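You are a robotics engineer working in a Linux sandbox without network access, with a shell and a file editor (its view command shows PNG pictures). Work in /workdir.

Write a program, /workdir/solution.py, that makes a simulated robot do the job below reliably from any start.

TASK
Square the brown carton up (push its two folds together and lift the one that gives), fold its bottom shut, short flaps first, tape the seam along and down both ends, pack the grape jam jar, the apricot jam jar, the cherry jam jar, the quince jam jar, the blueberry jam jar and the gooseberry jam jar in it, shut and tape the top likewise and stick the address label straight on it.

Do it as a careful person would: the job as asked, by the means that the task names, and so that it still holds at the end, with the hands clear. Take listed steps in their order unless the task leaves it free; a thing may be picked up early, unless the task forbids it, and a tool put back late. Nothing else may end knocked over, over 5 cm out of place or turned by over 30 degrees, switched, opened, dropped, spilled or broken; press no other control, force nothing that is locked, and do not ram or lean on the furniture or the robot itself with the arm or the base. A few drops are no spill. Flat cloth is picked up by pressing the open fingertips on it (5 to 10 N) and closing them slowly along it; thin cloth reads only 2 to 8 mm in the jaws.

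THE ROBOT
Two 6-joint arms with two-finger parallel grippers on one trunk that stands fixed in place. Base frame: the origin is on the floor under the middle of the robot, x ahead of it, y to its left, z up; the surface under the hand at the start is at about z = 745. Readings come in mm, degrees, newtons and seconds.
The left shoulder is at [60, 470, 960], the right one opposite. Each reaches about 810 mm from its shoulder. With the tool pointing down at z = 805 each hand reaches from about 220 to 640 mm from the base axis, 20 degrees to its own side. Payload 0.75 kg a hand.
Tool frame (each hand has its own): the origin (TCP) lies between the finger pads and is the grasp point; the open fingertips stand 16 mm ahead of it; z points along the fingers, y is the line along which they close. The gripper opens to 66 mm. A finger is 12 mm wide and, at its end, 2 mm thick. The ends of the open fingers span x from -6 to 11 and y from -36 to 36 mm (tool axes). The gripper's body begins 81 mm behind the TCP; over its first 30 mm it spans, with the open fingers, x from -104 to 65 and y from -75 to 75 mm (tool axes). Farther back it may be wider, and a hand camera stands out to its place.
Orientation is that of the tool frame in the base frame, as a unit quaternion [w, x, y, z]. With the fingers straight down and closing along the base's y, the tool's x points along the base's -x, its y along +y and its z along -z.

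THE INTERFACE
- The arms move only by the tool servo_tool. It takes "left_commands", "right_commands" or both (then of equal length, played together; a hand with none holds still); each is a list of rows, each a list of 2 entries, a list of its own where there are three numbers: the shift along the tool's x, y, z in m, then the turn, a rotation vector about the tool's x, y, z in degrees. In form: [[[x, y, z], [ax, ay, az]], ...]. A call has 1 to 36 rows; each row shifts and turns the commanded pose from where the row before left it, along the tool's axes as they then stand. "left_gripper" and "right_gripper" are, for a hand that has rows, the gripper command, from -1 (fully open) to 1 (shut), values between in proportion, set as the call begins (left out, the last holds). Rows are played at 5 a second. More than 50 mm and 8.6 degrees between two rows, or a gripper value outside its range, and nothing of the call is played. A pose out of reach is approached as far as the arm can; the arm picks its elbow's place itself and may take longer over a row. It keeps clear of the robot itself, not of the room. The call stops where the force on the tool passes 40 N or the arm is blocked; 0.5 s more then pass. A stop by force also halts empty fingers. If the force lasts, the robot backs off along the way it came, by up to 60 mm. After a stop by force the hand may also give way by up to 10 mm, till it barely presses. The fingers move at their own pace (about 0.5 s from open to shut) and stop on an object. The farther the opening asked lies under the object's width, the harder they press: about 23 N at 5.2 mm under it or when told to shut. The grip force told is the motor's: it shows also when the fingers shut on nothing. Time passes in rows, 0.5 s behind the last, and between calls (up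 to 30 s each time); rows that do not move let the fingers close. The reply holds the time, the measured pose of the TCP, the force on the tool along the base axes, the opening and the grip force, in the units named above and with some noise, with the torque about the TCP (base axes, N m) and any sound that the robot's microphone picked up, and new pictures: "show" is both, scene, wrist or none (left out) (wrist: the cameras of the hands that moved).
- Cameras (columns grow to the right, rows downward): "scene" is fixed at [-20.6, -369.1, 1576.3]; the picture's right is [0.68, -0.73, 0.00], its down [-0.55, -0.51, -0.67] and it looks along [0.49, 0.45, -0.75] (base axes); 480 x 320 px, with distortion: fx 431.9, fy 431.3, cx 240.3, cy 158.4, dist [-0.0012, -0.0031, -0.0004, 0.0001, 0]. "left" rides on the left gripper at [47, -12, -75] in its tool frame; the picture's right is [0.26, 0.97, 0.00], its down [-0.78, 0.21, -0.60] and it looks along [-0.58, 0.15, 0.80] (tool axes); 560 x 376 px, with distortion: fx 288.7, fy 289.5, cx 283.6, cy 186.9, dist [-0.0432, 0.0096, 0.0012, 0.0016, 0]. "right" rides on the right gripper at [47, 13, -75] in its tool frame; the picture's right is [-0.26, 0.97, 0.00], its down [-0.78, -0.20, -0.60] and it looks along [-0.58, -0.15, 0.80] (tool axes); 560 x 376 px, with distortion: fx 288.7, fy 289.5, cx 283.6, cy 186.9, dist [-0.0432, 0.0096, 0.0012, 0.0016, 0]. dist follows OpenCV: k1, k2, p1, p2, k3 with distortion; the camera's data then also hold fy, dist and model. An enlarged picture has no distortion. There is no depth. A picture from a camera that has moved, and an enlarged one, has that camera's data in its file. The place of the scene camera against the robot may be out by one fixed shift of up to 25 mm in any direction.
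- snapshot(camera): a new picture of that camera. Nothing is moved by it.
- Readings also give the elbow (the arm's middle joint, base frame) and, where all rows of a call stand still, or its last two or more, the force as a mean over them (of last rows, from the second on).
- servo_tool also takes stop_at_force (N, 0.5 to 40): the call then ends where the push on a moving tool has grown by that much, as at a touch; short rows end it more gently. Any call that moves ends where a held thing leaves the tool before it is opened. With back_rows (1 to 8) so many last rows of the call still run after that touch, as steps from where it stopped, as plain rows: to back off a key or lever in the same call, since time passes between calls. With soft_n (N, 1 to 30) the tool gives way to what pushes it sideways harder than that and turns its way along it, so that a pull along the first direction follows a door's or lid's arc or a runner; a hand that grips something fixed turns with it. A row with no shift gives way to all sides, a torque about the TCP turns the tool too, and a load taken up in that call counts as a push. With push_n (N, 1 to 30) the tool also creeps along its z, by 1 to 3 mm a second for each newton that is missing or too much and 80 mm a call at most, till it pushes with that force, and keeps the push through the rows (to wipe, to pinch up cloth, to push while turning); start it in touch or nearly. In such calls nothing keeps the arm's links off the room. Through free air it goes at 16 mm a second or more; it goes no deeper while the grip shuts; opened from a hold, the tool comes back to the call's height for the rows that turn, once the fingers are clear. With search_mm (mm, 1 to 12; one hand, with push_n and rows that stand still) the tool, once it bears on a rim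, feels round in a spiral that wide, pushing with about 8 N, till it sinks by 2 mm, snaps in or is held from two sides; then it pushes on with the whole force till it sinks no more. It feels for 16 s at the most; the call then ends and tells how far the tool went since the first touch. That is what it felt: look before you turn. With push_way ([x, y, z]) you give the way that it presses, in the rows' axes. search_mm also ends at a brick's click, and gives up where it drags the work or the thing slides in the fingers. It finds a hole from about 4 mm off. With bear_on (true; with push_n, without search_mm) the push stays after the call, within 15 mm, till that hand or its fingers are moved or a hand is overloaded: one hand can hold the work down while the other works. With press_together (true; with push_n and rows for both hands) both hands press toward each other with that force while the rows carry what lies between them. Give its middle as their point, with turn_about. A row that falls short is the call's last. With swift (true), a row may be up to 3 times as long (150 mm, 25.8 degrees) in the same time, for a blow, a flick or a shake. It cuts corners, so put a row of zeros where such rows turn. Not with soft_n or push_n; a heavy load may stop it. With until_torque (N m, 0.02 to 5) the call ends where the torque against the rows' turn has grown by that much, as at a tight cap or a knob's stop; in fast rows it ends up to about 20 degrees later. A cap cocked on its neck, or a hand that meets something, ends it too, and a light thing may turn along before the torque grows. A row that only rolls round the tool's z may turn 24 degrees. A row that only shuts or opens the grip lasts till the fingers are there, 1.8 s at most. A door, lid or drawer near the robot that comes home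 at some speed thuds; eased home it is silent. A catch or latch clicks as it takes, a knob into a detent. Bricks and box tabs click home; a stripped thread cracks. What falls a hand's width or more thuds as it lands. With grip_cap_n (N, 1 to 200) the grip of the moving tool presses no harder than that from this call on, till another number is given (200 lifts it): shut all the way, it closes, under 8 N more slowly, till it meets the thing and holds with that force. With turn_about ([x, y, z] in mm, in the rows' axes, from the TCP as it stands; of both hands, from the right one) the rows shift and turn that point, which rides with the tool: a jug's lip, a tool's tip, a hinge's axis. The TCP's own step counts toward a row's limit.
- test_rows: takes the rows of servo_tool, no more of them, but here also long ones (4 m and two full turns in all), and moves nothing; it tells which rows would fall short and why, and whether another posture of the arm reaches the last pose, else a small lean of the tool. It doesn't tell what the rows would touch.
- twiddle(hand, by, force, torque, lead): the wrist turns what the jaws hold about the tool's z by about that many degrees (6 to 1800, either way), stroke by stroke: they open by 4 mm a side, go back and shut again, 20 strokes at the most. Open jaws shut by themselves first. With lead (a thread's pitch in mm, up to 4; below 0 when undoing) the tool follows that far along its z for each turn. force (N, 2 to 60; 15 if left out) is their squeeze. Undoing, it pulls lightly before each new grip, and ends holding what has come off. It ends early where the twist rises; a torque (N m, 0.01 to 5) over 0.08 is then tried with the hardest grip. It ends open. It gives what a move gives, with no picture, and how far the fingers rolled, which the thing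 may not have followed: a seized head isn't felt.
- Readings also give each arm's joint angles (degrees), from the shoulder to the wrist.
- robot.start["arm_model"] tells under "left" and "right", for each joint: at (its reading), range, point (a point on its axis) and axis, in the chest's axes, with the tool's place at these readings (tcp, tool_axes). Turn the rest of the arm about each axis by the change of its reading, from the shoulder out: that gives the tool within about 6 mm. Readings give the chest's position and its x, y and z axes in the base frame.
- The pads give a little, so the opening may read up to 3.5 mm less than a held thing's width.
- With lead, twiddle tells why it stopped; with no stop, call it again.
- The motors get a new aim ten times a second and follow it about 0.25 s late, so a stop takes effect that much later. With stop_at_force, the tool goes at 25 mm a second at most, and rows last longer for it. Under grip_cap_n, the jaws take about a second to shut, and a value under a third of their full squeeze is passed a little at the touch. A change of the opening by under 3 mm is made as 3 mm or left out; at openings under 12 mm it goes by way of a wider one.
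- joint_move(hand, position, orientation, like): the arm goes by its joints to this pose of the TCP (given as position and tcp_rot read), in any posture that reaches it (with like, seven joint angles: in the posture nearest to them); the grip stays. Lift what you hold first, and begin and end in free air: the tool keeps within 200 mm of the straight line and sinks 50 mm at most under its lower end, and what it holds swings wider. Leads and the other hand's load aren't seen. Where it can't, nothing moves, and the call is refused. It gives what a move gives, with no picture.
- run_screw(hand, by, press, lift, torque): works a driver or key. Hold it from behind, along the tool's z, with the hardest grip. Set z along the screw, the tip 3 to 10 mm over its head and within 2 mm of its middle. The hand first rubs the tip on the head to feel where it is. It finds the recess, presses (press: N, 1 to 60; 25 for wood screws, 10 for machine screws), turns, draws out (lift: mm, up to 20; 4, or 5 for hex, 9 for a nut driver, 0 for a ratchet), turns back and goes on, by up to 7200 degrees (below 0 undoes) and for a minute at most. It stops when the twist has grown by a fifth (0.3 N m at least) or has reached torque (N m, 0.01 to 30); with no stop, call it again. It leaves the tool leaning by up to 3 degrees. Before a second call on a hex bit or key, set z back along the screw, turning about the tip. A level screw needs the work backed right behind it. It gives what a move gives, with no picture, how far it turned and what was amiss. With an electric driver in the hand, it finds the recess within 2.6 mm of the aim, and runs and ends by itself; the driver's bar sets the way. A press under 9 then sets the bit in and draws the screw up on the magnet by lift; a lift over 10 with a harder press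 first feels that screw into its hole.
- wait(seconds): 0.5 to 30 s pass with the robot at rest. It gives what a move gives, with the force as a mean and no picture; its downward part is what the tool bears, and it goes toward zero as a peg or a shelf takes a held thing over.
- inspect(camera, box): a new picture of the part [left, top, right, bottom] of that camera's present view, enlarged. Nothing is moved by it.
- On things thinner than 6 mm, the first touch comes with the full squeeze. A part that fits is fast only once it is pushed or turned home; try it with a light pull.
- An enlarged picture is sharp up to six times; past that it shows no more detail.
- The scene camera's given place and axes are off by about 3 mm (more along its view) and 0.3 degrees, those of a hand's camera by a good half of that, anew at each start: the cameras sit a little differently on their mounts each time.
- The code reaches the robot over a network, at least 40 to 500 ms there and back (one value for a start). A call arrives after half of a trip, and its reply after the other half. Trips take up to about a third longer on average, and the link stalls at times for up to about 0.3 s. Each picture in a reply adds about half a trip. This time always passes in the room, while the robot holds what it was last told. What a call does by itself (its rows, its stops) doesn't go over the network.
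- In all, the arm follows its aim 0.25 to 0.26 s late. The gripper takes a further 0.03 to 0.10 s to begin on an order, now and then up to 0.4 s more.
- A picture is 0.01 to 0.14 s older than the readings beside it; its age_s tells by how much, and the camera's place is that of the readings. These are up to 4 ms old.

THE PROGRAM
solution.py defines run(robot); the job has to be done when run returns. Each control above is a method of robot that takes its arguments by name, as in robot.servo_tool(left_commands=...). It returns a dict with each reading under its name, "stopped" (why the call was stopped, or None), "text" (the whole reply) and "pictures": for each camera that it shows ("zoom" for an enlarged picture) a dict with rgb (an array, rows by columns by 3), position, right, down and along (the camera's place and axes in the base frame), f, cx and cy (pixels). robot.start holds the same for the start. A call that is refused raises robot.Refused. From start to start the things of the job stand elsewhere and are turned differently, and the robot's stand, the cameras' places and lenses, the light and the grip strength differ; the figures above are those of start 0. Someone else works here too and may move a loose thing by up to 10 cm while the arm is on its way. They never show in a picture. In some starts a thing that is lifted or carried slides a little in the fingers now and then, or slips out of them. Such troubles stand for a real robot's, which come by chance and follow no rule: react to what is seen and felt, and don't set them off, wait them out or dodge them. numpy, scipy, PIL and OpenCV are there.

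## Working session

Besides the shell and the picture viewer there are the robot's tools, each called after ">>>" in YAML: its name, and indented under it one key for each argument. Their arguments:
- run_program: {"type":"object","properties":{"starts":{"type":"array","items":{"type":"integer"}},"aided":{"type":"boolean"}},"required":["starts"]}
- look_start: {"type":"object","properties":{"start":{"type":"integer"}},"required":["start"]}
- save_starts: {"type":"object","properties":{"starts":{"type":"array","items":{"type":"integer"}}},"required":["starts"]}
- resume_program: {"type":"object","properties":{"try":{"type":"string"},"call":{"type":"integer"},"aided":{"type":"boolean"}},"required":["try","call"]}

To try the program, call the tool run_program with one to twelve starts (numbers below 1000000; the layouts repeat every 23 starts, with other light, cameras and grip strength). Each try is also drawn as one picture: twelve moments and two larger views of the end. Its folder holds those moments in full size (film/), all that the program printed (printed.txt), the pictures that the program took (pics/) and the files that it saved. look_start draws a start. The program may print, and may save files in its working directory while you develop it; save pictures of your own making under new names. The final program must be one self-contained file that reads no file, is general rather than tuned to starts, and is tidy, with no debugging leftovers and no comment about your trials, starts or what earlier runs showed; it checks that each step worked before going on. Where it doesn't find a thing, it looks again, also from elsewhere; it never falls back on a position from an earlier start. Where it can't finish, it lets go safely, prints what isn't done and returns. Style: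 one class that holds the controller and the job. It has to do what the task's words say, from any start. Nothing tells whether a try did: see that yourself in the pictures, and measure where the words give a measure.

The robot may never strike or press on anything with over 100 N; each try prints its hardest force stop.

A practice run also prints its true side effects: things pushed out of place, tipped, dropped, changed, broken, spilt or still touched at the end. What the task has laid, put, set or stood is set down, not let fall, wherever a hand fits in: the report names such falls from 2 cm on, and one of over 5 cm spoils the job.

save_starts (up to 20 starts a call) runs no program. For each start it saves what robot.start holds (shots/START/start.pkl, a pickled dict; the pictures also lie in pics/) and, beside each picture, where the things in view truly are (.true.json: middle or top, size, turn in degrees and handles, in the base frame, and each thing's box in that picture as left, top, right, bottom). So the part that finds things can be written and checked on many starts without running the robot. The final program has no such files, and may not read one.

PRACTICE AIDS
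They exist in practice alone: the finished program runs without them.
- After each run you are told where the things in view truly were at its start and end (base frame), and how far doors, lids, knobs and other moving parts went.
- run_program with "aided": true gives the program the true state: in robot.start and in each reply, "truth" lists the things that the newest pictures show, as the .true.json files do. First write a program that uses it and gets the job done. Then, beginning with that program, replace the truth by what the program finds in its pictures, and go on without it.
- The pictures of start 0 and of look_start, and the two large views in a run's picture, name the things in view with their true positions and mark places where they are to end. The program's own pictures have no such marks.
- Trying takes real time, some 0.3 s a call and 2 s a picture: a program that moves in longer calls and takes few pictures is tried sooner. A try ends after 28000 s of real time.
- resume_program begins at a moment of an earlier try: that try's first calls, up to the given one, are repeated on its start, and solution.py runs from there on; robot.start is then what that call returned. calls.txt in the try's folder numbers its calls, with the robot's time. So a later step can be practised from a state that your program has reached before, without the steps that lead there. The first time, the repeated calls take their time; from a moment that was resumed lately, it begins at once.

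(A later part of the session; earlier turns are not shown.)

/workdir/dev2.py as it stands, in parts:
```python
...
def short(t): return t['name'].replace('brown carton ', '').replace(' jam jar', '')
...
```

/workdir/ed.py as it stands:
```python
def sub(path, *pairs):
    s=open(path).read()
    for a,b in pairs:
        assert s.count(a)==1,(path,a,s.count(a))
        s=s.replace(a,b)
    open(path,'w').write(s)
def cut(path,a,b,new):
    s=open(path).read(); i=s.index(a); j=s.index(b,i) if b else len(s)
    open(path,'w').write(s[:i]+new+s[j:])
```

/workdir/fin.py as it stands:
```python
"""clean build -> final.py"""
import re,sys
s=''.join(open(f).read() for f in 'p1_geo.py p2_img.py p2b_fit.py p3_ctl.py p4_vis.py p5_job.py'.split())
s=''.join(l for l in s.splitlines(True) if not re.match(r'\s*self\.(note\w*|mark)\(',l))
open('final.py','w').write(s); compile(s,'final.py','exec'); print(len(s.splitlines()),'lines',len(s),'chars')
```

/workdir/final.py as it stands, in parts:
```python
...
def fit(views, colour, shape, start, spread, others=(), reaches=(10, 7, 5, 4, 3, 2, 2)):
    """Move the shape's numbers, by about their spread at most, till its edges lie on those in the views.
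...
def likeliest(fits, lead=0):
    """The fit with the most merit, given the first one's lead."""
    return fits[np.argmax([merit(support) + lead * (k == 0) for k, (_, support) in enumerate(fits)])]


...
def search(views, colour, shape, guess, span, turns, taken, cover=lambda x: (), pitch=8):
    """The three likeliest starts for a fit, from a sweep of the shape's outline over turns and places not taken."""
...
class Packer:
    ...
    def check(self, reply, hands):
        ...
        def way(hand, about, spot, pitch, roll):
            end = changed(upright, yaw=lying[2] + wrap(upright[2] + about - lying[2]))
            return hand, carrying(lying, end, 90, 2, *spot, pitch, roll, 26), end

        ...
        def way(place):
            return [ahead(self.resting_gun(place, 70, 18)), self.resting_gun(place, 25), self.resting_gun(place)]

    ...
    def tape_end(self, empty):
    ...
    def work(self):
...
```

```bash
cd /workdir && cat > /tmp/lint.py <<'EOF'
import ast,re,sys,collections
src=open('final.py').read()
t=ast.parse(src)
# module level names
names=collections.Counter(n.id for n in ast.walk(t) if isinstance(n,ast.Name) and isinstance(n.ctx,ast.Load))
attrs=collections.Counter(n.attr for n in ast.walk(t) if isinstance(n,ast.Attribute) and isinstance(n.ctx,ast.Load))
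for n in t.body:
    if isinstance(n,(ast.FunctionDef,ast.ClassDef)):
        if not names[n.name] and n.name!='run': print('unused top',n.name,n.lineno)
        if isinstance(n,ast.ClassDef):
            print('class',n.name,n.lineno)
            for m in n.body:
                if isinstance(m,ast.FunctionDef) and not attrs[m.name] and not m.name.startswith('__'): print('unused method',m.name,m.lineno)
    elif isinstance(n,ast.Assign):
        for x in ast.walk(n):
            if isinstance(x,ast.Name) and isinstance(x.ctx,ast.Store) and not names[x.id]: print('unused const',x.id,n.lineno)
    elif isinstance(n,(ast.Import,ast.ImportFrom)):
        for a in n.names:
            nm=(a.asname or a.name).split('.')[0]
            if not names[nm]: print('unused import',nm)
# attributes stored never loaded
st=collections.Counter(n.attr for n in ast.walk(t) if isinstance(n,ast.Attribute) and isinstance(n.ctx,ast.Store))
for a in st:
    if not attrs[a]: print('attr never read',a)
# locals
for f in ast.walk(t):
    if isinstance(f,ast.FunctionDef):
        ld={n.id for n in ast.walk(f) if isinstance(n,ast.Name) and isinstance(n.ctx,ast.Load)}
        aug={n.target.id for n in ast.walk(f) if isinstance(n,ast.AugAssign) and isinstance(n.target,ast.Name)}
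        for n in ast.walk(f):
            if isinstance(n,ast.Name) and isinstance(n.ctx,ast.Store) and n.id not in ld and n.id!='_' : print('unused local',f.name,n.id,n.lineno)
        for a in f.args.args+f.args.kwonlyargs:
            if a.arg not in ld and a.arg!='self': print('unused arg',f.name,a.arg,f.lineno)
        if not ast.get_docstring(f) and f.end_lineno-f.lineno>6: print('no docstring',f.name,f.lineno)
for i,l in enumerate(src.splitlines(),1):
    if len(l)>130: print('long',i,len(l))
    if re.search(r'\b(trial|start \d|earlier run|debug|TODO|truth|aided|open\(|pickle|imwrite|imread|np\.load|np\.save)',l): print('susp',i,l.strip())
print('prints:')
for i,l in enumerate(src.splitlines(),1):
    if 'print(' in l: print(i,l.strip())
EOF
python3 /tmp/lint.py
```

```text
class Packer 991
attr never read angle
no docstring __init__ 997
no docstring check 1063
no docstring tape_end 2134
no docstring steps 2474
no docstring work 2483
no docstring planned 1506
susp 932 trials = [fit(views, "card", plates, np.where(one, value, found[0]), one * 12, others, (7, 4, 2)) for value in values]
susp 933 return likeliest([found, from_(likeliest(trials)[0])], 7)
long 1163 131
prints:
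2471 print("Trouble:", trouble)
2497 print("Not done: " + "; ".join(self.undone) if self.undone else "The parcel is done.")
```

```bash
cd /workdir && grep -nE "#" final.py | cut -c1-190 | head -150
```

```text
16:# The arm: its six joints leave out the third reading, which never moves.
27:# The carton: half its inner length and width, its board, and its flaps (long, short).
34:# Where along the flat's edges the hands may squeeze it.
37:# The jars in the order of packing, and where they go in the carton.
42:# The tape gun in its own frame: from the middle of the handle, x toward the roller and z along the roll's axis.
46:# The outline of the roller's way round the carton: along the seam, above it, and the gun's tilt.
53:# Colours, as log ratios of red to green and green to blue: the table's, and for others their angle in that plane,
54:# how far it may be off and their least depth.
60:# ---------------------------------------------------------------------- vectors and poses
189:# ---------------------------------------------------------------------- the arms
279:# ---------------------------------------------------------------------- shapes and distances
307:# The gripper's body in the tool frame: rail, hand camera, depth camera and motor.
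352:# ---------------------------------------------------------------------- the jars
369:# ---------------------------------------------------------------------- the carton
482:# ---------------------------------------------------------------------- how the hands meet the carton
593:# ---------------------------------------------------------------------- pictures
684:# ---------------------------------------------------------------------- colours
724:# ---------------------------------------------------------------------- fitting sheets to pictures
725:# A sheet is a block whose faces look along its y. A shape makes sheets of a row of numbers: x, y, yaw and more.
1012:    # ------------------------------------------------------------------ arm control
1181:    # ------------------------------------------------------------------ planning
1292:    # ------------------------------------------------------------------ cameras
1486:    # ------------------------------------------------------------------ setting the carton up
1791:    # ------------------------------------------------------------------ flaps
1943:    # ------------------------------------------------------------------ tape
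2144:    # ------------------------------------------------------------------ turning over
2207:    # ------------------------------------------------------------------ packing
2354:    # ------------------------------------------------------------------ label
2432:    # ------------------------------------------------------------------ the job
```

```bash
cd /workdir && grep -n "\.angle\b" final.py; sed -n 1,58p final.py; sed -n 991,1012p final.py; sed -n 1060,1072p final.py; sed -n 1160,1165p final.py; sed -n 2130,2143p final.py; sed -n 2432,2501p final.py
```

```text
651:        key.angle = 0
"""Set up a flat carton, pack six jam jars in it, tape it shut and label it."""
from contextlib import suppress
from functools import cache, partial
from heapq import heappop, heappush
from itertools import product, takewhile

import cv2
import numpy as np
from scipy.spatial.transform import Rotation

HANDS = ("left", "right")
SIDE = {"left": -1, "right": 1}
EX, EY, EZ = np.eye(3)
TABLE = 745.0

# The arm: its six joints leave out the third reading, which never moves.
LIMITS = np.array([[-175, 175], [-104, 70], [2, 178], [-175, 175], [-105, 126], [-175, 175.0]])
PEDESTAL, UPPER_ARM, FOREARM, HAND, ELBOW_BEND = 127.0, 305.94, 300.0, 199.7, 11.31
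FRICTION = np.array([0.245, 0.19, 0.41, 0.09, 0.09, 0.26])
FRICTION_OF_LOAD = np.array([0, 0.37, 0, 0, 0, 0])
SOFTNESS = np.array([0.65, 0.169, 0.144, 0.58, 0.412, 0.93])
LEVERS = np.array([8, 8, 6, 3, 3.5, 0.8])
TIP = np.array([3, 0, 16.0])
UNCAPPED = 200
NO_LOAD = 0.0, np.zeros(3), np.zeros((0, 3))

# The carton: half its inner length and width, its board, and its flaps (long, short).
LONG, SHORT, BOARD = 100.0, 70.0, 3.5
HINGE, FLAP = (48.5, 44.5), (70.0, 71.0)
OPEN, SPRUNG, SHUT = (0, 0, 0, 0), (52, 85, 52, 85), (90, 90, 90, 90)
WORK_YAW = -36.5
CARTON_SPREAD = np.array([15, 15, 8, 0, 10, 12, 12, 12, 12, 2, 2, 2, 2])
FLAT_SPREAD = CARTON_SPREAD * (np.arange(13) < 3)
# Where along the flat's edges the hands may squeeze it.
ALONGS = range(-70, 136, 34)

# The jars in the order of packing, and where they go in the carton.
JARS = ("grape", "apricot", "cherry", "quince", "blueberry", "gooseberry")
SLOTS = ((1, -1), (-1, -1), (1, 1), (-1, 1), (0, -1), (0, 1))
JAR_RADIUS, JAR_HEIGHT, LID_LEVEL = 25.0, 57.0, TABLE + 67

# The tape gun in its own frame: from the middle of the handle, x toward the roller and z along the roll's axis.
ROLL, ROLLER = np.array([129, 25.5, 0.0]), np.array([234.5, -34, 0.0])
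GRASP, SETTLED = np.array([48, -7, 34.0]), np.array([47, -7, 36.0])
GUN_LEVEL, GUN_MASS, GUN_CENTRE = TABLE + 29, 0.62, np.array([109, 28, 0.0])
# The outline of the roller's way round the carton: along the seam, above it, and the gun's tilt.
TAPE_WAY = ((135, 50, -19), (130, -35, -18), (118, -35, -13), (116, -10, -13), (109, 16, -19), (-40, 12, -25),
            (-108, 12, -45), (-131, -4, -51), (-127, -14, -55), (-121, -40, -55), (-114, -42, -36), (-145, 30, -30),
            (0, 55, -25))

LABEL_LENGTH, LABEL_WIDTH, LABEL_LEVEL = 114.0, 76.0, TABLE + 75

# Colours, as log ratios of red to green and green to blue: the table's, and for others their angle in that plane,
# how far it may be off and their least depth.
WOOD = np.array([0.33, 0.38])
HUES = {"grape": (-52, 40, 0.1), "apricot": (65, 18, 0.45), "cherry": (7, 28, 0.2), "quince": (86, 18, 0.3),
        "blueberry": (-116, 35, 0.15), "gooseberry": (120, 30, 0.2), "red": (7, 30, 0.2)}

class Packer:
    """The controller of both arms, the camera work and the job.

    Whatever goes wrong in a step raises RuntimeError; the step is then tried anew from a fresh look.
    """

    def __init__(self, robot):
        self.robot, self.last = robot, robot.start
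        self.arm = dict(AS_READ)
        self.errors = {hand: np.zeros(14) for hand in HANDS}
        self.load = {hand: NO_LOAD for hand in HANDS}
        self.command, self.q, self.slack, self.push = {}, {}, {}, {}
        self.things = {"unseen": [block((0, -900, 0), (900, 900, TABLE + 110)),
                                  block((0, -320, 0), (20, 320, 400), vec(590, 0, TABLE), rot(EY, 20))]}
        self.tint = {hand: np.zeros(2) for hand in HANDS}
        self.places, self.doubts, self.way_back, self.jar, self.sought = {}, {}, {}, None, set()
        self.box, self.gun_home, self.seat, self.steepest, self.swerve = None, None, GRASP, -13, 0
        self.heard, self.strips, self.undone = "", [0, 0], []
        for hand in HANDS:
            self.resync(hand)

    # ------------------------------------------------------------------ arm control
        drag = (FRICTION + FRICTION_OF_LOAD * abs(give)) * self.slack[hand]
        return fk(AS_READ[hand], self.q[hand] - give + drag - self.errors[hand][:6])

    def check(self, reply, hands):
        short = [hand for hand in hands if f"{hand} hand out of reach" in reply["text"]]
        for hand in HANDS if reply["stopped"] else short:
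            self.resync(hand)
        for hand in hands:
            if f"({hand} hand): the held thing left" in (reply["stopped"] or ""):
                self.release(hand)
        if reply["stopped"] or short:
            raise RuntimeError(reply["stopped"] or f"the {short[0]} hand fell short")

        """Go straight to these joint angles, by the joints, unless the tool would stray so far that the robot wouldn't."""
        before = self.q[hand]
        way = np.array([fk(self.arm[hand], between)[0] for between in np.linspace(before, q, 13)])
        if np.linalg.norm(way - np.linspace(way[0], way[-1], 13), axis=1).max() > 170 or way[:, 2].min() < way[::12, 2].min() - 40:
            return False
        self.q[hand], self.slack[hand], self.push[hand] = q, np.zeros(6), np.r_[0, 0, 0, TIP]
            self.centre(not empty)
            self.shut_flaps(empty)
            self.tape_end(empty)

    def tape_end(self, empty):
        self.seat, holding = SETTLED, self.aim("left")
        self.plan_taping()
        self.persist(self.take_gun, partial(self.let_go, "right"))
        self.move("left", holding, step=4, push=-25 * EZ)
        self.run_tape(7 + self.strips[empty])
        self.strips[empty] += 1
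        self.put_gun()
        self.find_carton()

    # ------------------------------------------------------------------ the job

    def retrace(self, hand, poses):
        """Bring what the hand holds back along the way that it came."""
        poses = line(poses[0], poses, 10)
        here = np.argmin([np.linalg.norm(p - self.aim(hand)[0]) for p, _ in poses])
        self.move(hand, *poses[here::-1], push=0 * EZ)

    def draw_off(self, hand):
        ways = [moved(backed(self.aim(hand), back), up * EZ) for back, up in ((55, 22), (0, 55), (35, 0))]
        ways = [way for way in ways if behind(way) < max(0, behind(self.aim(hand))) + 1]
        way, value = best(ways, lambda way: self.suits(hand, [self.aim(hand), way], self.other_arm(hand), q=self.q[hand])[0], -4)
        if value > -12:
            self.move(hand, way, step=12)

    def let_go(self, *hands):
        """Put back what the hands hold, open them, and draw them off the work."""
        for hand in hands or HANDS:
            if hand in self.way_back:
                with suppress(RuntimeError):
                    self.shift(hand, 15 * EZ, push=0 * EZ)
                self.way_back[hand]()
                self.release(hand)
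            self.grip(hand, self.last[hand + "_gripper_width"] + 25, push=0 * EZ, grip_cap_n=UNCAPPED)
            self.draw_off(hand)

    def recover(self):
        self.let_go()
        if "unseen" not in self.things:
            self.find_carton(thorough=True)

    def persist(self, step, recover, tries=7):
        """Do a step; after trouble, recover and try it again."""
        for attempt in range(tries):
            try:
                if attempt:
                    recover()
                return step()
            except (RuntimeError, self.robot.Refused) as trouble:
                print("Trouble:", trouble)
        raise RuntimeError("it failed too often")

    def steps(self):
        return [("finding the things", self.find_things),
                ("squaring the carton up", self.set_up),
                ("shutting and taping its bottom", partial(self.close_end, True)),
                ("turning it over", self.turn_over),
                *[(f"packing the {name} jam jar", partial(self.pack, name)) for name in JARS],
                ("shutting and taping its top", partial(self.close_end, False)),
                ("sticking the label on", self.label)]

    def work(self):
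        steps = self.steps()
        with suppress(RuntimeError):
            while steps:
                self.persist(steps[0][1], self.recover)
                steps.pop(0)
        for hand in HANDS * 2 if steps else ():
            with suppress(RuntimeError, self.robot.Refused):
                self.let_go(hand)
        for hand in HANDS:
            with suppress(RuntimeError, self.robot.Refused):
                if hand not in self.way_back:
                    self.park(hand)
        self.undone += [name for name, _ in steps]
        print("Not done: " + "; ".join(self.undone) if self.undone else "The parcel is done.")


def run(robot):
    Packer(robot).work()
```

```bash
cd /workdir && python3 - <<'EOF'
from ed import sub
sub('p2b_fit.py',("trials = [fit(","fits = [fit("),("likeliest(trials)","likeliest(fits)"))
sub('p3_ctl.py',("        if np.linalg.norm(way - np.linspace(way[0], way[-1], 13), axis=1).max() > 170 or way[:, 2].min() < way[::12, 2].min() - 40:\n",
"        stray = np.linalg.norm(way - np.linspace(way[0], way[-1], 13), axis=1).max()\n        if stray > 170 or way[:, 2].min() < way[::12, 2].min() - 40:\n"),
("    def check(self, reply, hands):\n",'    def check(self, reply, hands):\n        """Raise if the call was stopped or fell short."""\n'))
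sub('p5_job.py',("    def tape_end(self, empty):\n",'    def tape_end(self, empty):\n        """Fetch the gun, lay one strip while the left hand holds the flaps, and put the gun back."""\n'),
("    def work(self):\n",'    def work(self):\n        """Do the steps in their order; at the end let go, park the hands and tell what is not done."""\n'))
EOF
grep -n "fits\b" p2b_fit.py | head; python3 fin.py && python3 /tmp/lint.py && cp final.py solution.py; cp p*.py bak/153/; cp final.py bak/153/; sed -n 918,936p final.py
```

```text
187:def likeliest(fits, lead=0):
189:    return fits[np.argmax([merit(support) + lead * (k == 0) for k, (_, support) in enumerate(fits)])]
251:        fits = [fit(views, "card", plates, np.where(one, value, found[0]), one * 12, others, (7, 4, 2)) for value in values]
252:        return likeliest([found, from_(likeliest(fits)[0])], 7)
2505 lines 127107 chars
class Packer 991
attr never read angle
no docstring __init__ 997
no docstring steps 2477
no docstring planned 1508
prints:
2474 print("Trouble:", trouble)
2501 print("Not done: " + "; ".join(self.undone) if self.undone else "The parcel is done.")


def carton_spread(state):
    """How far each of the carton's numbers may be off; the flaps of a flat or shut one stay as they are."""
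    return CARTON_SPREAD * ((np.arange(13) < 5) | (state[4] > 15 and not is_shut(state)))


def fit_carton(views, guesses, others, span=110, turns=(0, -8, 8, -16, 16)):
    """The carton's state that suits the views best, near one of the guesses or with another skew and other flaps."""
    def from_(start):
        return fit(views, "card", plates, start, carton_spread(start), others)

    def scan(k, values):
        one = np.arange(13) == k
        fits = [fit(views, "card", plates, np.where(one, value, found[0]), one * 12, others, (7, 4, 2)) for value in values]
        return likeliest([found, from_(likeliest(fits)[0])], 7)

    found = likeliest([locate(views, "card", plates, guess, carton_spread(guess), span, turns, others, 3)
                       for guess in guesses], 12)
```

>>> run_program:
  starts: [299,300,306,309,311,312,313,316,318,319,321,305]

```text
start 299: the program ran to its end; ended at 1441 s after 669 calls; force stops 0; side effects: none; picture: runs/154_start299/film.png
truly, at the start (base frame, mm): grape jam jar middle [436.0, 412.0, 783.0], turned -159.0 degrees; brown carton inside top [342.0, -8.0, 818.0], turned 10.0 degrees; apricot jam jar middle [348.0, 392.0, 783.0], turned 179.0 degrees; cherry jam jar middle [455.0, 327.0, 783.0], turned -147.0 degrees; quince jam jar middle [368.0, 306.0, 783.0], turned -172.0 degrees; blueberry jam jar middle [475.0, 241.0, 783.0], turned -167.0 degrees; gooseberry jam jar middle [387.0, 221.0, 783.0], turned -155.0 degrees; address label middle [489.0, -284.0, 820.0], turned -91.0 degrees; brown carton left wall middle [305.0, 28.0, 753.0], turned to 2.0 degrees (shut 90.0, open 0.0); brown carton left bottom flap middle [319.0, -51.0, 753.0], turned to 0.0 degrees (shut 90.0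, open 0.0); brown carton left top flap middle [291.0, 107.0, 753.0], turned to 0.0 degrees (shut 90.0, open 0.0); brown carton front bottom flap middle [350.0, -49.0, 747.0], turned to 0.0 degrees (shut 90.0, open 0.0); brown carton front top flap middle [320.0, 116.0, 747.0], turned to 0.0 degrees (shut 90.0, open 0.0); jam jar board middle [412.0, 316.0, 750.0], turned -167.0 degrees; brown carton back wall middle [472.0, 59.0, 756.0], turned to 178.0 degrees (shut 90.0, open 0.0); brown carton back bottom flap middle [487.0, -24.0, 756.0], turned to 0.0 degrees (shut 90.0, open 0.0)
truly, at the end (base frame, mm): brown carton middle [379.0, 68.0, 795.0], turned -34.0 degrees; address label middle [316.0, -7.0, 845.0], turned -126.0 degrees; brown carton left top flap middle [282.0, 47.0, 839.0], turned to 89.9 degrees (shut 90.0, open 0.0); brown carton front top flap middle [359.0, 39.0, 843.0], turned to 90.2 degrees (shut 90.0, open 0.0); brown carton back top flap middle [315.0, -18.0, 843.0], turned to 90.2 degrees (shut 90.0, open 0.0); jam jar board middle [412.0, 316.0, 750.0], turned -167.0 degrees; brown carton right top flap middle [392.0, -26.0, 839.0], turned to 89.9 degrees (shut 90.0, open 0.0); brown carton left wall middle [253.0, 68.0, 795.0], turned to 91.6 degrees (shut 90.0, open 0.0); brown carton back wall middle [295.0, -48.0, 795.0], turned to 88.4 degrees (shut 90.0, open 0.0); red tape gun middle [386.0, -466.0, 774.0], turned -7.0 degrees; label feeder middle [515.0, -284.0, 782.0], turned -91.0 degrees; brown carton right wall middle [421.0, -47.0, 795.0], turned to 91.6 degrees (shut 90.0, open 0.0)
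truly, parts that move: brown carton left wall turns from 90 (shut) to 0 (open) degrees: 2 at the start, 2 to 135 on the way, 91.6 at the end; brown carton left bottom flap turns from 90 (shut) to 0 (open) degrees: 0 at the start, -4.4 to 98.5 on the way, 89.7 at the end; brown carton left top flap turns from 90 (shut) to 0 (open) degrees: 0 at the start, -43.8 to 90 on the way, 89.9 at the end; brown carton front bottom flap turns from 90 (shut) to 0 (open) degrees: 0 at the start, -6.2 to 90.3 on the way, 90 at the end; brown carton front top flap turns from 90 (shut) to 0 (open) degrees: 0 at the start, -22.9 to 90.3 on the way, 90.2 at the end; brown carton back wall turns from 90 (shut) to 0 (open) degrees: 178 at the start, 45 to 178 on the way, 88.4 at the end; brown carton back bottom flap turns from 90 (shut) to 0 (open) degrees: 0 at the start, -11.5 to 90.3 on the way, 90 at the end; brown carton back top flap turns from 90 (shut) to 0 (open) degrees: 0 at the start, 0 to 90.3 on the way, 90.2 at the end
The parcel is done.

start 300: the program ran to its end; ended at 1439 s after 746 calls; force stops 0; side effects: none; picture: runs/154_start300/film.png
truly, at the start (base frame, mm): grape jam jar middle [573.0, 440.0, 783.0], turned 136.0 degrees; brown carton inside top [314.0, -72.0, 818.0], turned 11.0 degrees; apricot jam jar middle [517.0, 510.0, 783.0], turned 114.0 degrees; cherry jam jar middle [504.0, 385.0, 783.0], turned 148.0 degrees; quince jam jar middle [448.0, 455.0, 783.0], turned 123.0 degrees; blueberry jam jar middle [435.0, 330.0, 783.0], turned 128.0 degrees; gooseberry jam jar middle [379.0, 400.0, 783.0], turned 140.0 degrees; address label middle [441.0, -212.0, 820.0], turned -96.0 degrees; brown carton front top flap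 middle [290.0, 52.0, 747.0], turned to 0.0 degrees (shut 90.0, open 0.0); brown carton left wall middle [276.0, -36.0, 753.0], turned to 2.0 degrees (shut 90.0, open 0.0); brown carton back wall middle [443.0, -5.0, 756.0], turned to 178.0 degrees (shut 90.0, open 0.0); brown carton left top flap middle [262.0, 43.0, 753.0], turned to 0.0 degrees (shut 90.0, open 0.0); brown carton back top flap middle [428.0, 78.0, 756.0], turned to 0.0 degrees (shut 90.0, open 0.0); brown carton right top flap middle [458.0, 79.0, 749.0], turned to -0.0 degrees (shut 90.0, open 0.0); brown carton front bottom flap middle [321.0, -113.0, 747.0], turned to 0.0 degrees (shut 90.0, open 0.0); brown carton left bottom flap middle [291.0, -115.0, 753.0], turned to 0.0 degrees (shut 90.0, open 0.0)
truly, at the end (base frame, mm): brown carton middle [378.0, 65.0, 795.0], turned -36.0 degrees; address label middle [311.0, -5.0, 846.0], turned -126.0 degrees; brown carton left top flap middle [280.0, 46.0, 839.0], turned to 89.9 degrees (shut 90.0, open 0.0); brown carton front top flap middle [357.0, 37.0, 843.0], turned to 90.2 degrees (shut 90.0, open 0.0); brown carton back top flap middle [312.0, -20.0, 843.0], turned to 90.2 degrees (shut 90.0, open 0.0); label feeder middle [467.0, -215.0, 782.0], turned -96.0 degrees; red tape gun middle [405.0, -423.0, 774.0], turned 7.0 degrees; brown carton left wall middle [252.0, 68.0, 795.0], turned to 91.4 degrees (shut 90.0, open 0.0); brown carton right top flap middle [389.0, -30.0, 839.0], turned to 89.9 degrees (shut 90.0, open 0.0); brown carton back wall middle [291.0, -49.0, 795.0], turned to 88.6 degrees (shut 90.0, open 0.0); brown carton right wall middle [417.0, -51.0, 795.0], turned to 91.4 degrees (shut 90.0, open 0.0); jam jar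 board middle [476.0, 420.0, 750.0], turned 128.0 degrees
truly, parts that move: brown carton front top flap turns from 90 (shut) to 0 (open) degrees: 0 at the start, -23 to 90.3 on the way, 90.2 at the end; brown carton left wall turns from 90 (shut) to 0 (open) degrees: 2 at the start, 2 to 135 on the way, 91.4 at the end; brown carton back wall turns from 90 (shut) to 0 (open) degrees: 178 at the start, 45 to 178 on the way, 88.6 at the end; brown carton left top flap turns from 90 (shut) to 0 (open) degrees: 0 at the start, -43.7 to 90 on the way, 89.9 at the end; brown carton back top flap turns from 90 (shut) to 0 (open) degrees: 0 at the start, 0 to 90.3 on the way, 90.2 at the end; brown carton right top flap turns from 90 (shut) to 0 (open) degrees: -0 at the start, -53.3 to 92.7 on the way, 89.9 at the end; brown carton front bottom flap turns from 90 (shut) to 0 (open) degrees: 0 at the start, -4.3 to 90.4 on the way, 90 at the end; brown carton left bottom flap turns from 90 (shut) to 0 (open) degrees: 0 at the start, -1 to 92.8 on the way, 89.7 at the end
Trouble: the cherry isn't where it was
Trouble: stopped in row 5 (left hand): the held thing left the tool; the commanded pose is now the measured one
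The parcel is done.

start 306: the program ran to its end; ended at 1416 s after 689 calls; force stops 0; side effects: none; picture: runs/154_start306/film.png
truly, at the start (base frame, mm): grape jam jar middle [443.0, 450.0, 783.0], turned -92.0 degrees; brown carton inside top [378.0, 31.0, 818.0], turned -23.0 degrees; apricot jam jar middle [427.0, 362.0, 783.0], turned -114.0 degrees; cherry jam jar middle [530.0, 434.0, 783.0], turned -80.0 degrees; quince jam jar middle [514.0, 346.0, 783.0], turned -105.0 degrees; blueberry jam jar middle [616.0, 419.0, 783.0], turned -100.0 degrees; gooseberry jam jar middle [600.0, 330.0, 783.0], turned -88.0 degrees; address label middle [519.0, -188.0, 820.0], turned -123.0 degrees; brown carton left bottom flap middle [336.0, 8.0, 753.0], turned to 0.0 degrees (shut 90.0, open 0.0); brown carton front bottom flap middle [362.0, -7.0, 747.0], turned to 0.0 degrees (shut 90.0, open 0.0); brown carton left wall middle [367.0, 82.0, 753.0], turned to 2.0 degrees (shut 90.0, open 0.0); brown carton back bottom flap middle [490.0, -63.0, 756.0], turned to 0.0 degrees (shut 90.0, open 0.0); brown carton left top flap middle [399.0, 155.0, 753.0], turned to 0.0 degrees (shut 90.0, open 0.0); brown carton back wall middle [524.0, 14.0, 756.0], turned to 178.0 degrees (shut 90.0, open 0.0); brown carton front top flap middle [428.0, 147.0, 747.0], turned to 0.0 degrees (shut 90.0, open 0.0); brown carton back top flap middle [557.0, 91.0, 756.0], turned to 0.0 degrees (shut 90.0, open 0.0)
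truly, at the end (base frame, mm): brown carton middle [386.0, 68.0, 795.0], turned -36.0 degrees; address label middle [320.0, -11.0, 845.0], turned -125.0 degrees; brown carton left top flap middle [288.0, 48.0, 839.0], turned to 89.9 degrees (shut 90.0, open 0.0); brown carton front top flap middle [365.0, 39.0, 843.0], turned to 90.2 degrees (shut 90.0, open 0.0); brown carton back top flap middle [320.0, -18.0, 843.0], turned to 90.2 degrees (shut 90.0, open 0.0); red tape gun middle [420.0, -405.0, 774.0], turned 8.0 degrees; brown carton left wall middle [260.0, 70.0, 795.0], turned to 91.4 degrees (shut 90.0, open 0.0); brown carton right top flap middle [397.0, -27.0, 839.0], turned to 89.9 degrees (shut 90.0, open 0.0); brown carton back wall middle [300.0, -47.0, 795.0], turned to 88.6 degrees (shut 90.0, open 0.0); brown carton right wall middle [426.0, -49.0, 795.0], turned to 91.4 degrees (shut 90.0, open 0.0); label feeder middle [541.0, -202.0, 782.0], turned -123.0 degrees
truly, parts that move: brown carton left bottom flap turns from 90 (shut) to 0 (open) degrees: 0 at the start, -1.3 to 92.1 on the way, 89.7 at the end; brown carton front bottom flap turns from 90 (shut) to 0 (open) degrees: 0 at the start, 0 to 90.4 on the way, 90 at the end; brown carton left wall turns from 90 (shut) to 0 (open) degrees: 2 at the start, 2 to 135 on the way, 91.4 at the end; brown carton back bottom flap turns from 90 (shut) to 0 (open) degrees: 0 at the start, -10.2 to 90.3 on the way, 90 at the end; brown carton left top flap turns from 90 (shut) to 0 (open) degrees: 0 at the start, -43.8 to 90 on the way, 89.9 at the end; brown carton back wall turns from 90 (shut) to 0 (open) degrees: 178 at the start, 45 to 178 on the way, 88.6 at the end; brown carton front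 top flap turns from 90 (shut) to 0 (open) degrees: 0 at the start, -22.9 to 90.3 on the way, 90.2 at the end; brown carton back top flap turns from 90 (shut) to 0 (open) degrees: 0 at the start, 0 to 90.3 on the way, 90.2 at the end
The parcel is done.

start 309: the program ran to its end; ended at 1441 s after 700 calls; force stops 0; side effects: none; picture: runs/154_start309/film.png
truly, at the start (base frame, mm): brown carton middle [381.0, 30.0, 747.0], turned -6.0 degrees; grape jam jar middle [361.0, 350.0, 783.0], turned -87.0 degrees; brown carton inside top [377.0, -12.0, 818.0], turned -6.0 degrees; apricot jam jar middle [352.0, 260.0, 783.0], turned -109.0 degrees; cherry jam jar middle [448.0, 342.0, 783.0], turned -75.0 degrees; quince jam jar middle [440.0, 252.0, 783.0], turned -100.0 degrees; blueberry jam jar middle [536.0, 333.0, 783.0], turned -95.0 degrees; gooseberry jam jar middle [527.0, 244.0, 783.0], turned -83.0 degrees; address label middle [454.0, -177.0, 820.0], turned -103.0 degrees; brown carton left bottom flap middle [343.0, -47.0, 753.0], turned to 0.0 degrees (shut 90.0, open 0.0); brown carton left wall middle [351.0, 33.0, 753.0], turned to 2.0 degrees (shut 90.0, open 0.0); brown carton front bottom flap middle [373.0, -54.0, 747.0], turned to 0.0 degrees (shut 90.0, open 0.0); jam jar board middle [444.0, 297.0, 750.0], turned -95.0 degrees; brown carton left top flap middle [359.0, 112.0, 753.0], turned to 0.0 degrees (shut 90.0, open 0.0); brown carton front top flap middle [390.0, 113.0, 747.0], turned to 0.0 degrees (shut 90.0, open 0.0); label feeder middle [479.0, -183.0, 782.0], turned -103.0 degrees
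truly, at the end (base frame, mm): brown carton middle [374.0, 75.0, 795.0], turned -35.0 degrees; address label middle [309.0, 1.0, 845.0], turned -125.0 degrees; red tape gun middle [348.0, -380.0, 774.0], turned -2.0 degrees; brown carton left top flap middle [278.0, 54.0, 839.0], turned to 89.9 degrees (shut 90.0, open 0.0); brown carton front top flap middle [354.0, 45.0, 843.0], turned to 90.2 degrees (shut 90.0, open 0.0); brown carton left wall middle [249.0, 75.0, 795.0], turned to 90.8 degrees (shut 90.0, open 0.0); brown carton back top flap middle [311.0, -13.0, 843.0], turned to 90.2 degrees (shut 90.0, open 0.0); brown carton right top flap middle [387.0, -21.0, 839.0], turned to 89.9 degrees (shut 90.0, open 0.0); jam jar board middle [444.0, 297.0, 750.0], turned -95.0 degrees; label feeder middle [479.0, -183.0, 782.0], turned -103.0 degrees; brown carton back wall middle [290.0, -42.0, 795.0], turned to 89.2 degrees (shut 90.0, open 0.0); brown carton right wall middle [416.0, -42.0, 795.0], turned to 90.8 degrees (shut 90.0, open 0.0)
truly, parts that move: brown carton left bottom flap turns from 90 (shut) to 0 (open) degrees: 0 at the start, -0.3 to 90 on the way, 89.7 at the end; brown carton left wall turns from 90 (shut) to 0 (open) degrees: 2 at the start, 2 to 135 on the way, 90.8 at the end; brown carton front bottom flap turns from 90 (shut) to 0 (open) degrees: 0 at the start, -5.2 to 90.3 on the way, 90 at the end; brown carton left top flap turns from 90 (shut) to 0 (open) degrees: 0 at the start, -43.5 to 90 on the way, 89.9 at the end; brown carton front top flap turns from 90 (shut) to 0 (open) degrees: 0 at the start, -23 to 90.3 on the way, 90.2 at the end; brown carton back bottom flap turns from 90 (shut) to 0 (open) degrees: 0 at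 the start, -10.9 to 90.3 on the way, 90 at the end; brown carton back top flap turns from 90 (shut) to 0 (open) degrees: 0 at the start, -5.9 to 90.3 on the way, 90.2 at the end; brown carton right top flap turns from 90 (shut) to 0 (open) degrees: -0 at the start, -53 to 91 on the way, 89.9 at the end
The parcel is done.

start 311: the program ran to its end; ended at 1508 s after 709 calls; force stops 0; side effects: none; picture: runs/154_start311/film.png
truly, at the start (base frame, mm): grape jam jar middle [559.0, 411.0, 783.0], turned 162.0 degrees; brown carton inside top [352.0, -116.0, 818.0], turned 10.0 degrees; apricot jam jar middle [478.0, 450.0, 783.0], turned 140.0 degrees; cherry jam jar middle [521.0, 332.0, 783.0], turned 174.0 degrees; quince jam jar middle [440.0, 371.0, 783.0], turned 149.0 degrees; blueberry jam jar middle [483.0, 253.0, 783.0], turned 154.0 degrees; gooseberry jam jar middle [402.0, 292.0, 783.0], turned 166.0 degrees; address label middle [486.0, -261.0, 820.0], turned -81.0 degrees; brown carton left top flap middle [301.0, -1.0, 753.0], turned to 0.0 degrees (shut 90.0, open 0.0); brown carton front top flap middle [330.0, 8.0, 747.0], turned to 0.0 degrees (shut 90.0, open 0.0); brown carton left wall middle [315.0, -80.0, 753.0], turned to 2.0 degrees (shut 90.0, open 0.0); brown carton back top flap middle [468.0, 32.0, 756.0], turned to 0.0 degrees (shut 90.0, open 0.0); brown carton back wall middle [483.0, -50.0, 756.0], turned to 178.0 degrees (shut 90.0, open 0.0); brown carton left bottom flap middle [329.0, -159.0, 753.0], turned to 0.0 degrees (shut 90.0, open 0.0); brown carton front bottom flap middle [360.0, -157.0, 747.0], turned to 0.0 degrees (shut 90.0, open 0.0); jam jar board middle [480.0, 352.0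, 750.0], turned 154.0 degrees
truly, at the end (base frame, mm): brown carton middle [376.0, 76.0, 795.0], turned -35.0 degrees; address label middle [308.0, 2.0, 845.0], turned -126.0 degrees; brown carton left top flap middle [278.0, 55.0, 839.0], turned to 89.9 degrees (shut 90.0, open 0.0); brown carton front top flap middle [355.0, 46.0, 843.0], turned to 90.2 degrees (shut 90.0, open 0.0); brown carton back top flap middle [311.0, -11.0, 843.0], turned to 90.2 degrees (shut 90.0, open 0.0); brown carton left wall middle [249.0, 76.0, 795.0], turned to 91.4 degrees (shut 90.0, open 0.0); red tape gun middle [405.0, -444.0, 774.0], turned 16.0 degrees; brown carton right top flap middle [388.0, -19.0, 839.0], turned to 89.9 degrees (shut 90.0, open 0.0); label feeder middle [511.0, -257.0, 782.0], turned -81.0 degrees; brown carton back wall middle [290.0, -40.0, 795.0], turned to 88.6 degrees (shut 90.0, open 0.0); jam jar board middle [480.0, 352.0, 750.0], turned 154.0 degrees; brown carton right wall middle [416.0, -41.0, 795.0], turned to 91.4 degrees (shut 90.0, open 0.0)
truly, parts that move: brown carton left top flap turns from 90 (shut) to 0 (open) degrees: 0 at the start, -43.2 to 90 on the way, 89.9 at the end; brown carton front top flap turns from 90 (shut) to 0 (open) degrees: 0 at the start, -22.9 to 90.3 on the way, 90.2 at the end; brown carton left wall turns from 90 (shut) to 0 (open) degrees: 2 at the start, 2 to 135 on the way, 91.4 at the end; brown carton back top flap turns from 90 (shut) to 0 (open) degrees: 0 at the start, -0.6 to 90.3 on the way, 90.2 at the end; brown carton back wall turns from 90 (shut) to 0 (open) degrees: 178 at the start, 45 to 178 on the way, 88.6 at the end; brown carton left bottom flap turns from 90 (shut) to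 0 (open) degrees: 0 at the start, -0.1 to 99 on the way, 89.7 at the end; brown carton front bottom flap turns from 90 (shut) to 0 (open) degrees: 0 at the start, -5.7 to 90.3 on the way, 90 at the end; brown carton back bottom flap turns from 90 (shut) to 0 (open) degrees: 0 at the start, -11.4 to 90.3 on the way, 90 at the end
The parcel is done.

start 312: the program ran to its end; ended at 1440 s after 690 calls; force stops 0; side effects: none; picture: runs/154_start312/film.png
truly, at the start (base frame, mm): brown carton middle [383.0, -93.0, 747.0], turned -7.0 degrees; grape jam jar middle [432.0, 310.0, 783.0], turned -115.0 degrees; brown carton inside top [378.0, -135.0, 818.0], turned -7.0 degrees; apricot jam jar middle [383.0, 234.0, 783.0], turned -137.0 degrees; cherry jam jar middle [506.0, 262.0, 783.0], turned -103.0 degrees; quince jam jar middle [457.0, 186.0, 783.0], turned -128.0 degrees; blueberry jam jar middle [580.0, 214.0, 783.0], turned -123.0 degrees; gooseberry jam jar middle [531.0, 139.0, 783.0], turned -111.0 degrees; address label middle [535.0, -354.0, 820.0], turned -97.0 degrees; brown carton left wall middle [353.0, -90.0, 753.0], turned to 2.0 degrees (shut 90.0, open 0.0); brown carton left bottom flap middle [344.0, -169.0, 753.0], turned to 0.0 degrees (shut 90.0, open 0.0); jam jar board middle [482.0, 224.0, 750.0], turned -123.0 degrees; brown carton front bottom flap middle [373.0, -176.0, 747.0], turned to 0.0 degrees (shut 90.0, open 0.0); brown carton left top flap middle [362.0, -10.0, 753.0], turned to 0.0 degrees (shut 90.0, open 0.0); brown carton front top flap middle [392.0, -10.0, 747.0], turned to 0.0 degrees (shut 90.0, open 0.0); brown carton back wall middle [522.0, -109.0, 756.0], turned to 178.0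 degrees (shut 90.0, open 0.0)
truly, at the end (base frame, mm): brown carton middle [364.0, 73.0, 795.0], turned -35.0 degrees; address label middle [303.0, -1.0, 845.0], turned -125.0 degrees; brown carton left top flap middle [267.0, 51.0, 839.0], turned to 89.9 degrees (shut 90.0, open 0.0); brown carton front top flap middle [344.0, 43.0, 843.0], turned to 90.2 degrees (shut 90.0, open 0.0); brown carton back top flap middle [300.0, -14.0, 843.0], turned to 90.2 degrees (shut 90.0, open 0.0); brown carton left wall middle [238.0, 72.0, 795.0], turned to 91.5 degrees (shut 90.0, open 0.0); brown carton right top flap middle [377.0, -22.0, 839.0], turned to 89.9 degrees (shut 90.0, open 0.0); brown carton back wall middle [280.0, -44.0, 795.0], turned to 88.5 degrees (shut 90.0, open 0.0); brown carton right wall middle [406.0, -43.0, 795.0], turned to 91.5 degrees (shut 90.0, open 0.0); jam jar board middle [482.0, 224.0, 750.0], turned -123.0 degrees
truly, parts that move: brown carton left wall turns from 90 (shut) to 0 (open) degrees: 2 at the start, 2 to 135 on the way, 91.5 at the end; brown carton left bottom flap turns from 90 (shut) to 0 (open) degrees: 0 at the start, -0.4 to 98.8 on the way, 89.7 at the end; brown carton front bottom flap turns from 90 (shut) to 0 (open) degrees: 0 at the start, -5.8 to 90.3 on the way, 90 at the end; brown carton left top flap turns from 90 (shut) to 0 (open) degrees: 0 at the start, -43.8 to 90.3 on the way, 89.9 at the end; brown carton front top flap turns from 90 (shut) to 0 (open) degrees: 0 at the start, -23.2 to 90.3 on the way, 90.2 at the end; brown carton back wall turns from 90 (shut) to 0 (open) degrees: 178 at the start, 45 to 178 on the way, 88.5 at the end; brown carton back bottom flap turns from 90 (shut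) to 0 (open) degrees: 0 at the start, -12.1 to 90.3 on the way, 90 at the end; brown carton back top flap turns from 90 (shut) to 0 (open) degrees: 0 at the start, -0.2 to 90.3 on the way, 90.2 at the end
The parcel is done.

start 313: the program ran to its end; ended at 1615 s after 815 calls; force stops 0; side effects: none; picture: runs/154_start313/film.png
truly, at the start (base frame, mm): grape jam jar middle [565.0, 267.0, 783.0], turned 143.0 degrees; brown carton inside top [384.0, -197.0, 818.0], turned 8.0 degrees; apricot jam jar middle [502.0, 331.0, 783.0], turned 121.0 degrees; cherry jam jar middle [502.0, 205.0, 783.0], turned 155.0 degrees; quince jam jar middle [439.0, 269.0, 783.0], turned 130.0 degrees; blueberry jam jar middle [440.0, 143.0, 783.0], turned 135.0 degrees; gooseberry jam jar middle [376.0, 208.0, 783.0], turned 147.0 degrees; address label middle [452.0, -357.0, 820.0], turned -95.0 degrees; brown carton left top flap middle [338.0, -80.0, 753.0], turned to 0.0 degrees (shut 90.0, open 0.0); brown carton left wall middle [348.0, -159.0, 753.0], turned to 2.0 degrees (shut 90.0, open 0.0); brown carton front top flap middle [367.0, -72.0, 747.0], turned to 0.0 degrees (shut 90.0, open 0.0); jam jar board middle [471.0, 237.0, 750.0], turned 135.0 degrees; brown carton left bottom flap middle [359.0, -239.0, 753.0], turned to 0.0 degrees (shut 90.0, open 0.0); brown carton front bottom flap middle [389.0, -238.0, 747.0], turned to 0.0 degrees (shut 90.0, open 0.0); brown carton back top flap middle [506.0, -54.0, 756.0], turned to 0.0 degrees (shut 90.0, open 0.0); brown carton back wall middle [517.0, -137.0, 756.0], turned to 178.0 degrees (shut 90.0, open 0.0)
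truly, at the end (base frame, mm): brown carton middle [286.0, -45.0, 795.0], turned 143.0 degrees; address label middle [306.0, -3.0, 845.0], turned -128.0 degrees; brown carton right top flap middle [277.0, 52.0, 839.0], turned to 89.9 degrees (shut 90.0, open 0.0); brown carton back top flap middle [352.0, 41.0, 843.0], turned to 90.2 degrees (shut 90.0, open 0.0); brown carton front top flap middle [308.0, -16.0, 843.0], turned to 90.2 degrees (shut 90.0, open 0.0); brown carton right wall middle [248.0, 73.0, 795.0], turned to 90.4 degrees (shut 90.0, open 0.0); label feeder middle [478.0, -360.0, 782.0], turned -95.0 degrees; brown carton left top flap middle [383.0, -27.0, 839.0], turned to 89.9 degrees (shut 90.0, open 0.0); brown carton back wall middle [373.0, 69.0, 795.0], turned to 89.6 degrees (shut 90.0, open 0.0); jam jar board middle [471.0, 237.0, 750.0], turned 134.0 degrees; brown carton left wall middle [411.0, -49.0, 795.0], turned to 90.4 degrees (shut 90.0, open 0.0)
truly, parts that move: brown carton left top flap turns from 90 (shut) to 0 (open) degrees: 0 at the start, -52.8 to 93.6 on the way, 89.9 at the end; brown carton left wall turns from 90 (shut) to 0 (open) degrees: 2 at the start, 2 to 135 on the way, 90.4 at the end; brown carton front top flap turns from 90 (shut) to 0 (open) degrees: 0 at the start, -2.8 to 90.3 on the way, 90.2 at the end; brown carton left bottom flap turns from 90 (shut) to 0 (open) degrees: 0 at the start, 0 to 93.2 on the way, 89.7 at the end; brown carton front bottom flap turns from 90 (shut) to 0 (open) degrees: 0 at the start, -2.2 to 90.3 on the way, 90 at the end; brown carton back top flap turns from 90 (shut) to 0 (open) degrees: 0 at the start, -23.1 to 90.3 on the way, 90.2 at the end; brown carton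 back wall turns from 90 (shut) to 0 (open) degrees: 178 at the start, 45 to 178 on the way, 89.6 at the end; brown carton back bottom flap turns from 90 (shut) to 0 (open) degrees: 0 at the start, -10.7 to 90.3 on the way, 90 at the end
Trouble: the flat carton won't slide into place
The parcel is done.

start 316: the program ran to its end; ended at 1443 s after 734 calls; force stops 0; side effects: none; picture: runs/154_start316/film.png
truly, at the start (base frame, mm): brown carton middle [401.0, -33.0, 747.0], turned 11.0 degrees; grape jam jar middle [643.0, 285.0, 783.0], turned 95.0 degrees; brown carton inside top [409.0, -74.0, 818.0], turned 11.0 degrees; apricot jam jar middle [647.0, 375.0, 783.0], turned 73.0 degrees; cherry jam jar middle [555.0, 289.0, 783.0], turned 107.0 degrees; quince jam jar middle [559.0, 379.0, 783.0], turned 82.0 degrees; blueberry jam jar middle [467.0, 293.0, 783.0], turned 87.0 degrees; gooseberry jam jar middle [471.0, 383.0, 783.0], turned 99.0 degrees; address label middle [568.0, -232.0, 820.0], turned -96.0 degrees; brown carton left wall middle [372.0, -39.0, 753.0], turned to 2.0 degrees (shut 90.0, open 0.0); brown carton left top flap middle [357.0, 40.0, 753.0], turned to 0.0 degrees (shut 90.0, open 0.0); brown carton front top flap middle [386.0, 49.0, 747.0], turned to 0.0 degrees (shut 90.0, open 0.0); brown carton left bottom flap middle [386.0, -117.0, 753.0], turned to 0.0 degrees (shut 90.0, open 0.0); brown carton front bottom flap middle [417.0, -116.0, 747.0], turned to 0.0 degrees (shut 90.0, open 0.0); brown carton back wall middle [539.0, -7.0, 756.0], turned to 178.0 degrees (shut 90.0, open 0.0); brown carton back top flap middle [523.0, 75.0, 756.0], turned to 0.0 degrees (shut 90.0, open 0.0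)
truly, at the end (base frame, mm): brown carton middle [366.0, 77.0, 795.0], turned -35.0 degrees; address label middle [300.0, 3.0, 845.0], turned -126.0 degrees; brown carton left top flap middle [268.0, 57.0, 839.0], turned to 89.7 degrees (shut 90.0, open 0.0); brown carton front top flap middle [345.0, 48.0, 843.0], turned to 90.1 degrees (shut 90.0, open 0.0); brown carton left wall middle [240.0, 79.0, 795.0], turned to 91.5 degrees (shut 90.0, open 0.0); brown carton back top flap middle [300.0, -9.0, 843.0], turned to 90.1 degrees (shut 90.0, open 0.0); brown carton right top flap middle [377.0, -18.0, 839.0], turned to 89.7 degrees (shut 90.0, open 0.0); brown carton back wall middle [280.0, -38.0, 795.0], turned to 88.5 degrees (shut 90.0, open 0.0); brown carton right wall middle [406.0, -39.0, 795.0], turned to 91.5 degrees (shut 90.0, open 0.0); red tape gun middle [496.0, -399.0, 774.0], turned -4.0 degrees
truly, parts that move: brown carton left wall turns from 90 (shut) to 0 (open) degrees: 2 at the start, 2 to 135 on the way, 91.5 at the end; brown carton left top flap turns from 90 (shut) to 0 (open) degrees: 0 at the start, -43.7 to 90 on the way, 89.7 at the end; brown carton front top flap turns from 90 (shut) to 0 (open) degrees: 0 at the start, -23.3 to 90.3 on the way, 90.1 at the end; brown carton left bottom flap turns from 90 (shut) to 0 (open) degrees: 0 at the start, 0 to 90 on the way, 89.7 at the end; brown carton front bottom flap turns from 90 (shut) to 0 (open) degrees: 0 at the start, -3.2 to 90.3 on the way, 90 at the end; brown carton back wall turns from 90 (shut) to 0 (open) degrees: 178 at the start, 45 to 178 on the way, 88.5 at the end; brown carton back top flap turns from 90 (shut) to 0 (open) degrees: 0 at the start, 0 to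 90.3 on the way, 90.1 at the end; brown carton right top flap turns from 90 (shut) to 0 (open) degrees: -0 at the start, -53.1 to 90.7 on the way, 89.7 at the end
Trouble: stopped in row 4 (left hand): the held thing left the tool; the commanded pose is now the measured one
The parcel is done.

start 318: the program ran to its end; ended at 1647 s after 714 calls; force stops 0; side effects: none; picture: runs/154_start318/film.png
truly, at the start (base frame, mm): brown carton middle [398.0, -53.0, 747.0], turned 89.0 degrees; grape jam jar middle [599.0, 369.0, 783.0], turned 124.0 degrees; brown carton inside top [440.0, -54.0, 818.0], turned 89.0 degrees; apricot jam jar middle [559.0, 449.0, 783.0], turned 102.0 degrees; cherry jam jar middle [520.0, 330.0, 783.0], turned 136.0 degrees; quince jam jar middle [480.0, 410.0, 783.0], turned 111.0 degrees; blueberry jam jar middle [441.0, 291.0, 783.0], turned 116.0 degrees; gooseberry jam jar middle [401.0, 371.0, 783.0], turned 128.0 degrees; address label middle [484.0, -235.0, 820.0], turned -90.0 degrees; brown carton left top flap middle [317.0, -82.0, 753.0], turned to 0.0 degrees (shut 90.0, open 0.0); brown carton left wall middle [397.0, -83.0, 753.0], turned to 2.0 degrees (shut 90.0, open 0.0); brown carton front top flap middle [314.0, -51.0, 747.0], turned to 0.0 degrees (shut 90.0, open 0.0); brown carton back top flap middle [317.0, 88.0, 756.0], turned to 0.0 degrees (shut 90.0, open 0.0); brown carton left bottom flap middle [477.0, -85.0, 753.0], turned to 0.0 degrees (shut 90.0, open 0.0); brown carton back wall middle [401.0, 87.0, 756.0], turned to 178.0 degrees (shut 90.0, open 0.0); brown carton front bottom flap middle [481.0, -55.0, 747.0], turned to 0.0 degrees (shut 90.0, open 0.0)
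truly, at the end (base frame, mm): brown carton middle [390.0, 63.0, 795.0], turned -35.0 degrees; address label middle [325.0, -13.0, 845.0], turned -126.0 degrees; brown carton left top flap middle [292.0, 43.0, 839.0], turned to 89.9 degrees (shut 90.0, open 0.0); brown carton front top flap middle [369.0, 34.0, 843.0], turned to 90.2 degrees (shut 90.0, open 0.0); brown carton back top flap middle [324.0, -23.0, 843.0], turned to 90.2 degrees (shut 90.0, open 0.0); red tape gun middle [428.0, -383.0, 774.0], turned 6.0 degrees; brown carton left wall middle [263.0, 64.0, 795.0], turned to 91.7 degrees (shut 90.0, open 0.0); brown carton right top flap middle [401.0, -32.0, 839.0], turned to 89.9 degrees (shut 90.0, open 0.0); brown carton back wall middle [303.0, -52.0, 795.0], turned to 88.3 degrees (shut 90.0, open 0.0); label feeder middle [510.0, -235.0, 782.0], turned -90.0 degrees; brown carton right wall middle [429.0, -53.0, 795.0], turned to 91.7 degrees (shut 90.0, open 0.0); jam jar board middle [500.0, 370.0, 750.0], turned 116.0 degrees
truly, parts that move: brown carton left top flap turns from 90 (shut) to 0 (open) degrees: 0 at the start, -44 to 90 on the way, 89.9 at the end; brown carton left wall turns from 90 (shut) to 0 (open) degrees: 2 at the start, 2 to 135 on the way, 91.7 at the end; brown carton front top flap turns from 90 (shut) to 0 (open) degrees: 0 at the start, -22.8 to 90.3 on the way, 90.2 at the end; brown carton back top flap turns from 90 (shut) to 0 (open) degrees: 0 at the start, 0 to 90.3 on the way, 90.2 at the end; brown carton left bottom flap turns from 90 (shut) to 0 (open) degrees: 0 at the start, -1.8 to 97.5 on the way, 89.7 at the end; brown carton back wall turns from 90 (shut) to 0 (open) degrees: 178 at the start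, 45 to 178 on the way, 88.3 at the end; brown carton front bottom flap turns from 90 (shut) to 0 (open) degrees: 0 at the start, -7.6 to 90.3 on the way, 90 at the end; brown carton right wall turns from 90 (shut) to 0 (open) degrees: 2 at the start, 2 to 135 on the way, 91.7 at the end
The parcel is done.

start 319: the program ran to its end; ended at 1425 s after 726 calls; force stops 0; side effects: none; picture: runs/154_start319/film.png
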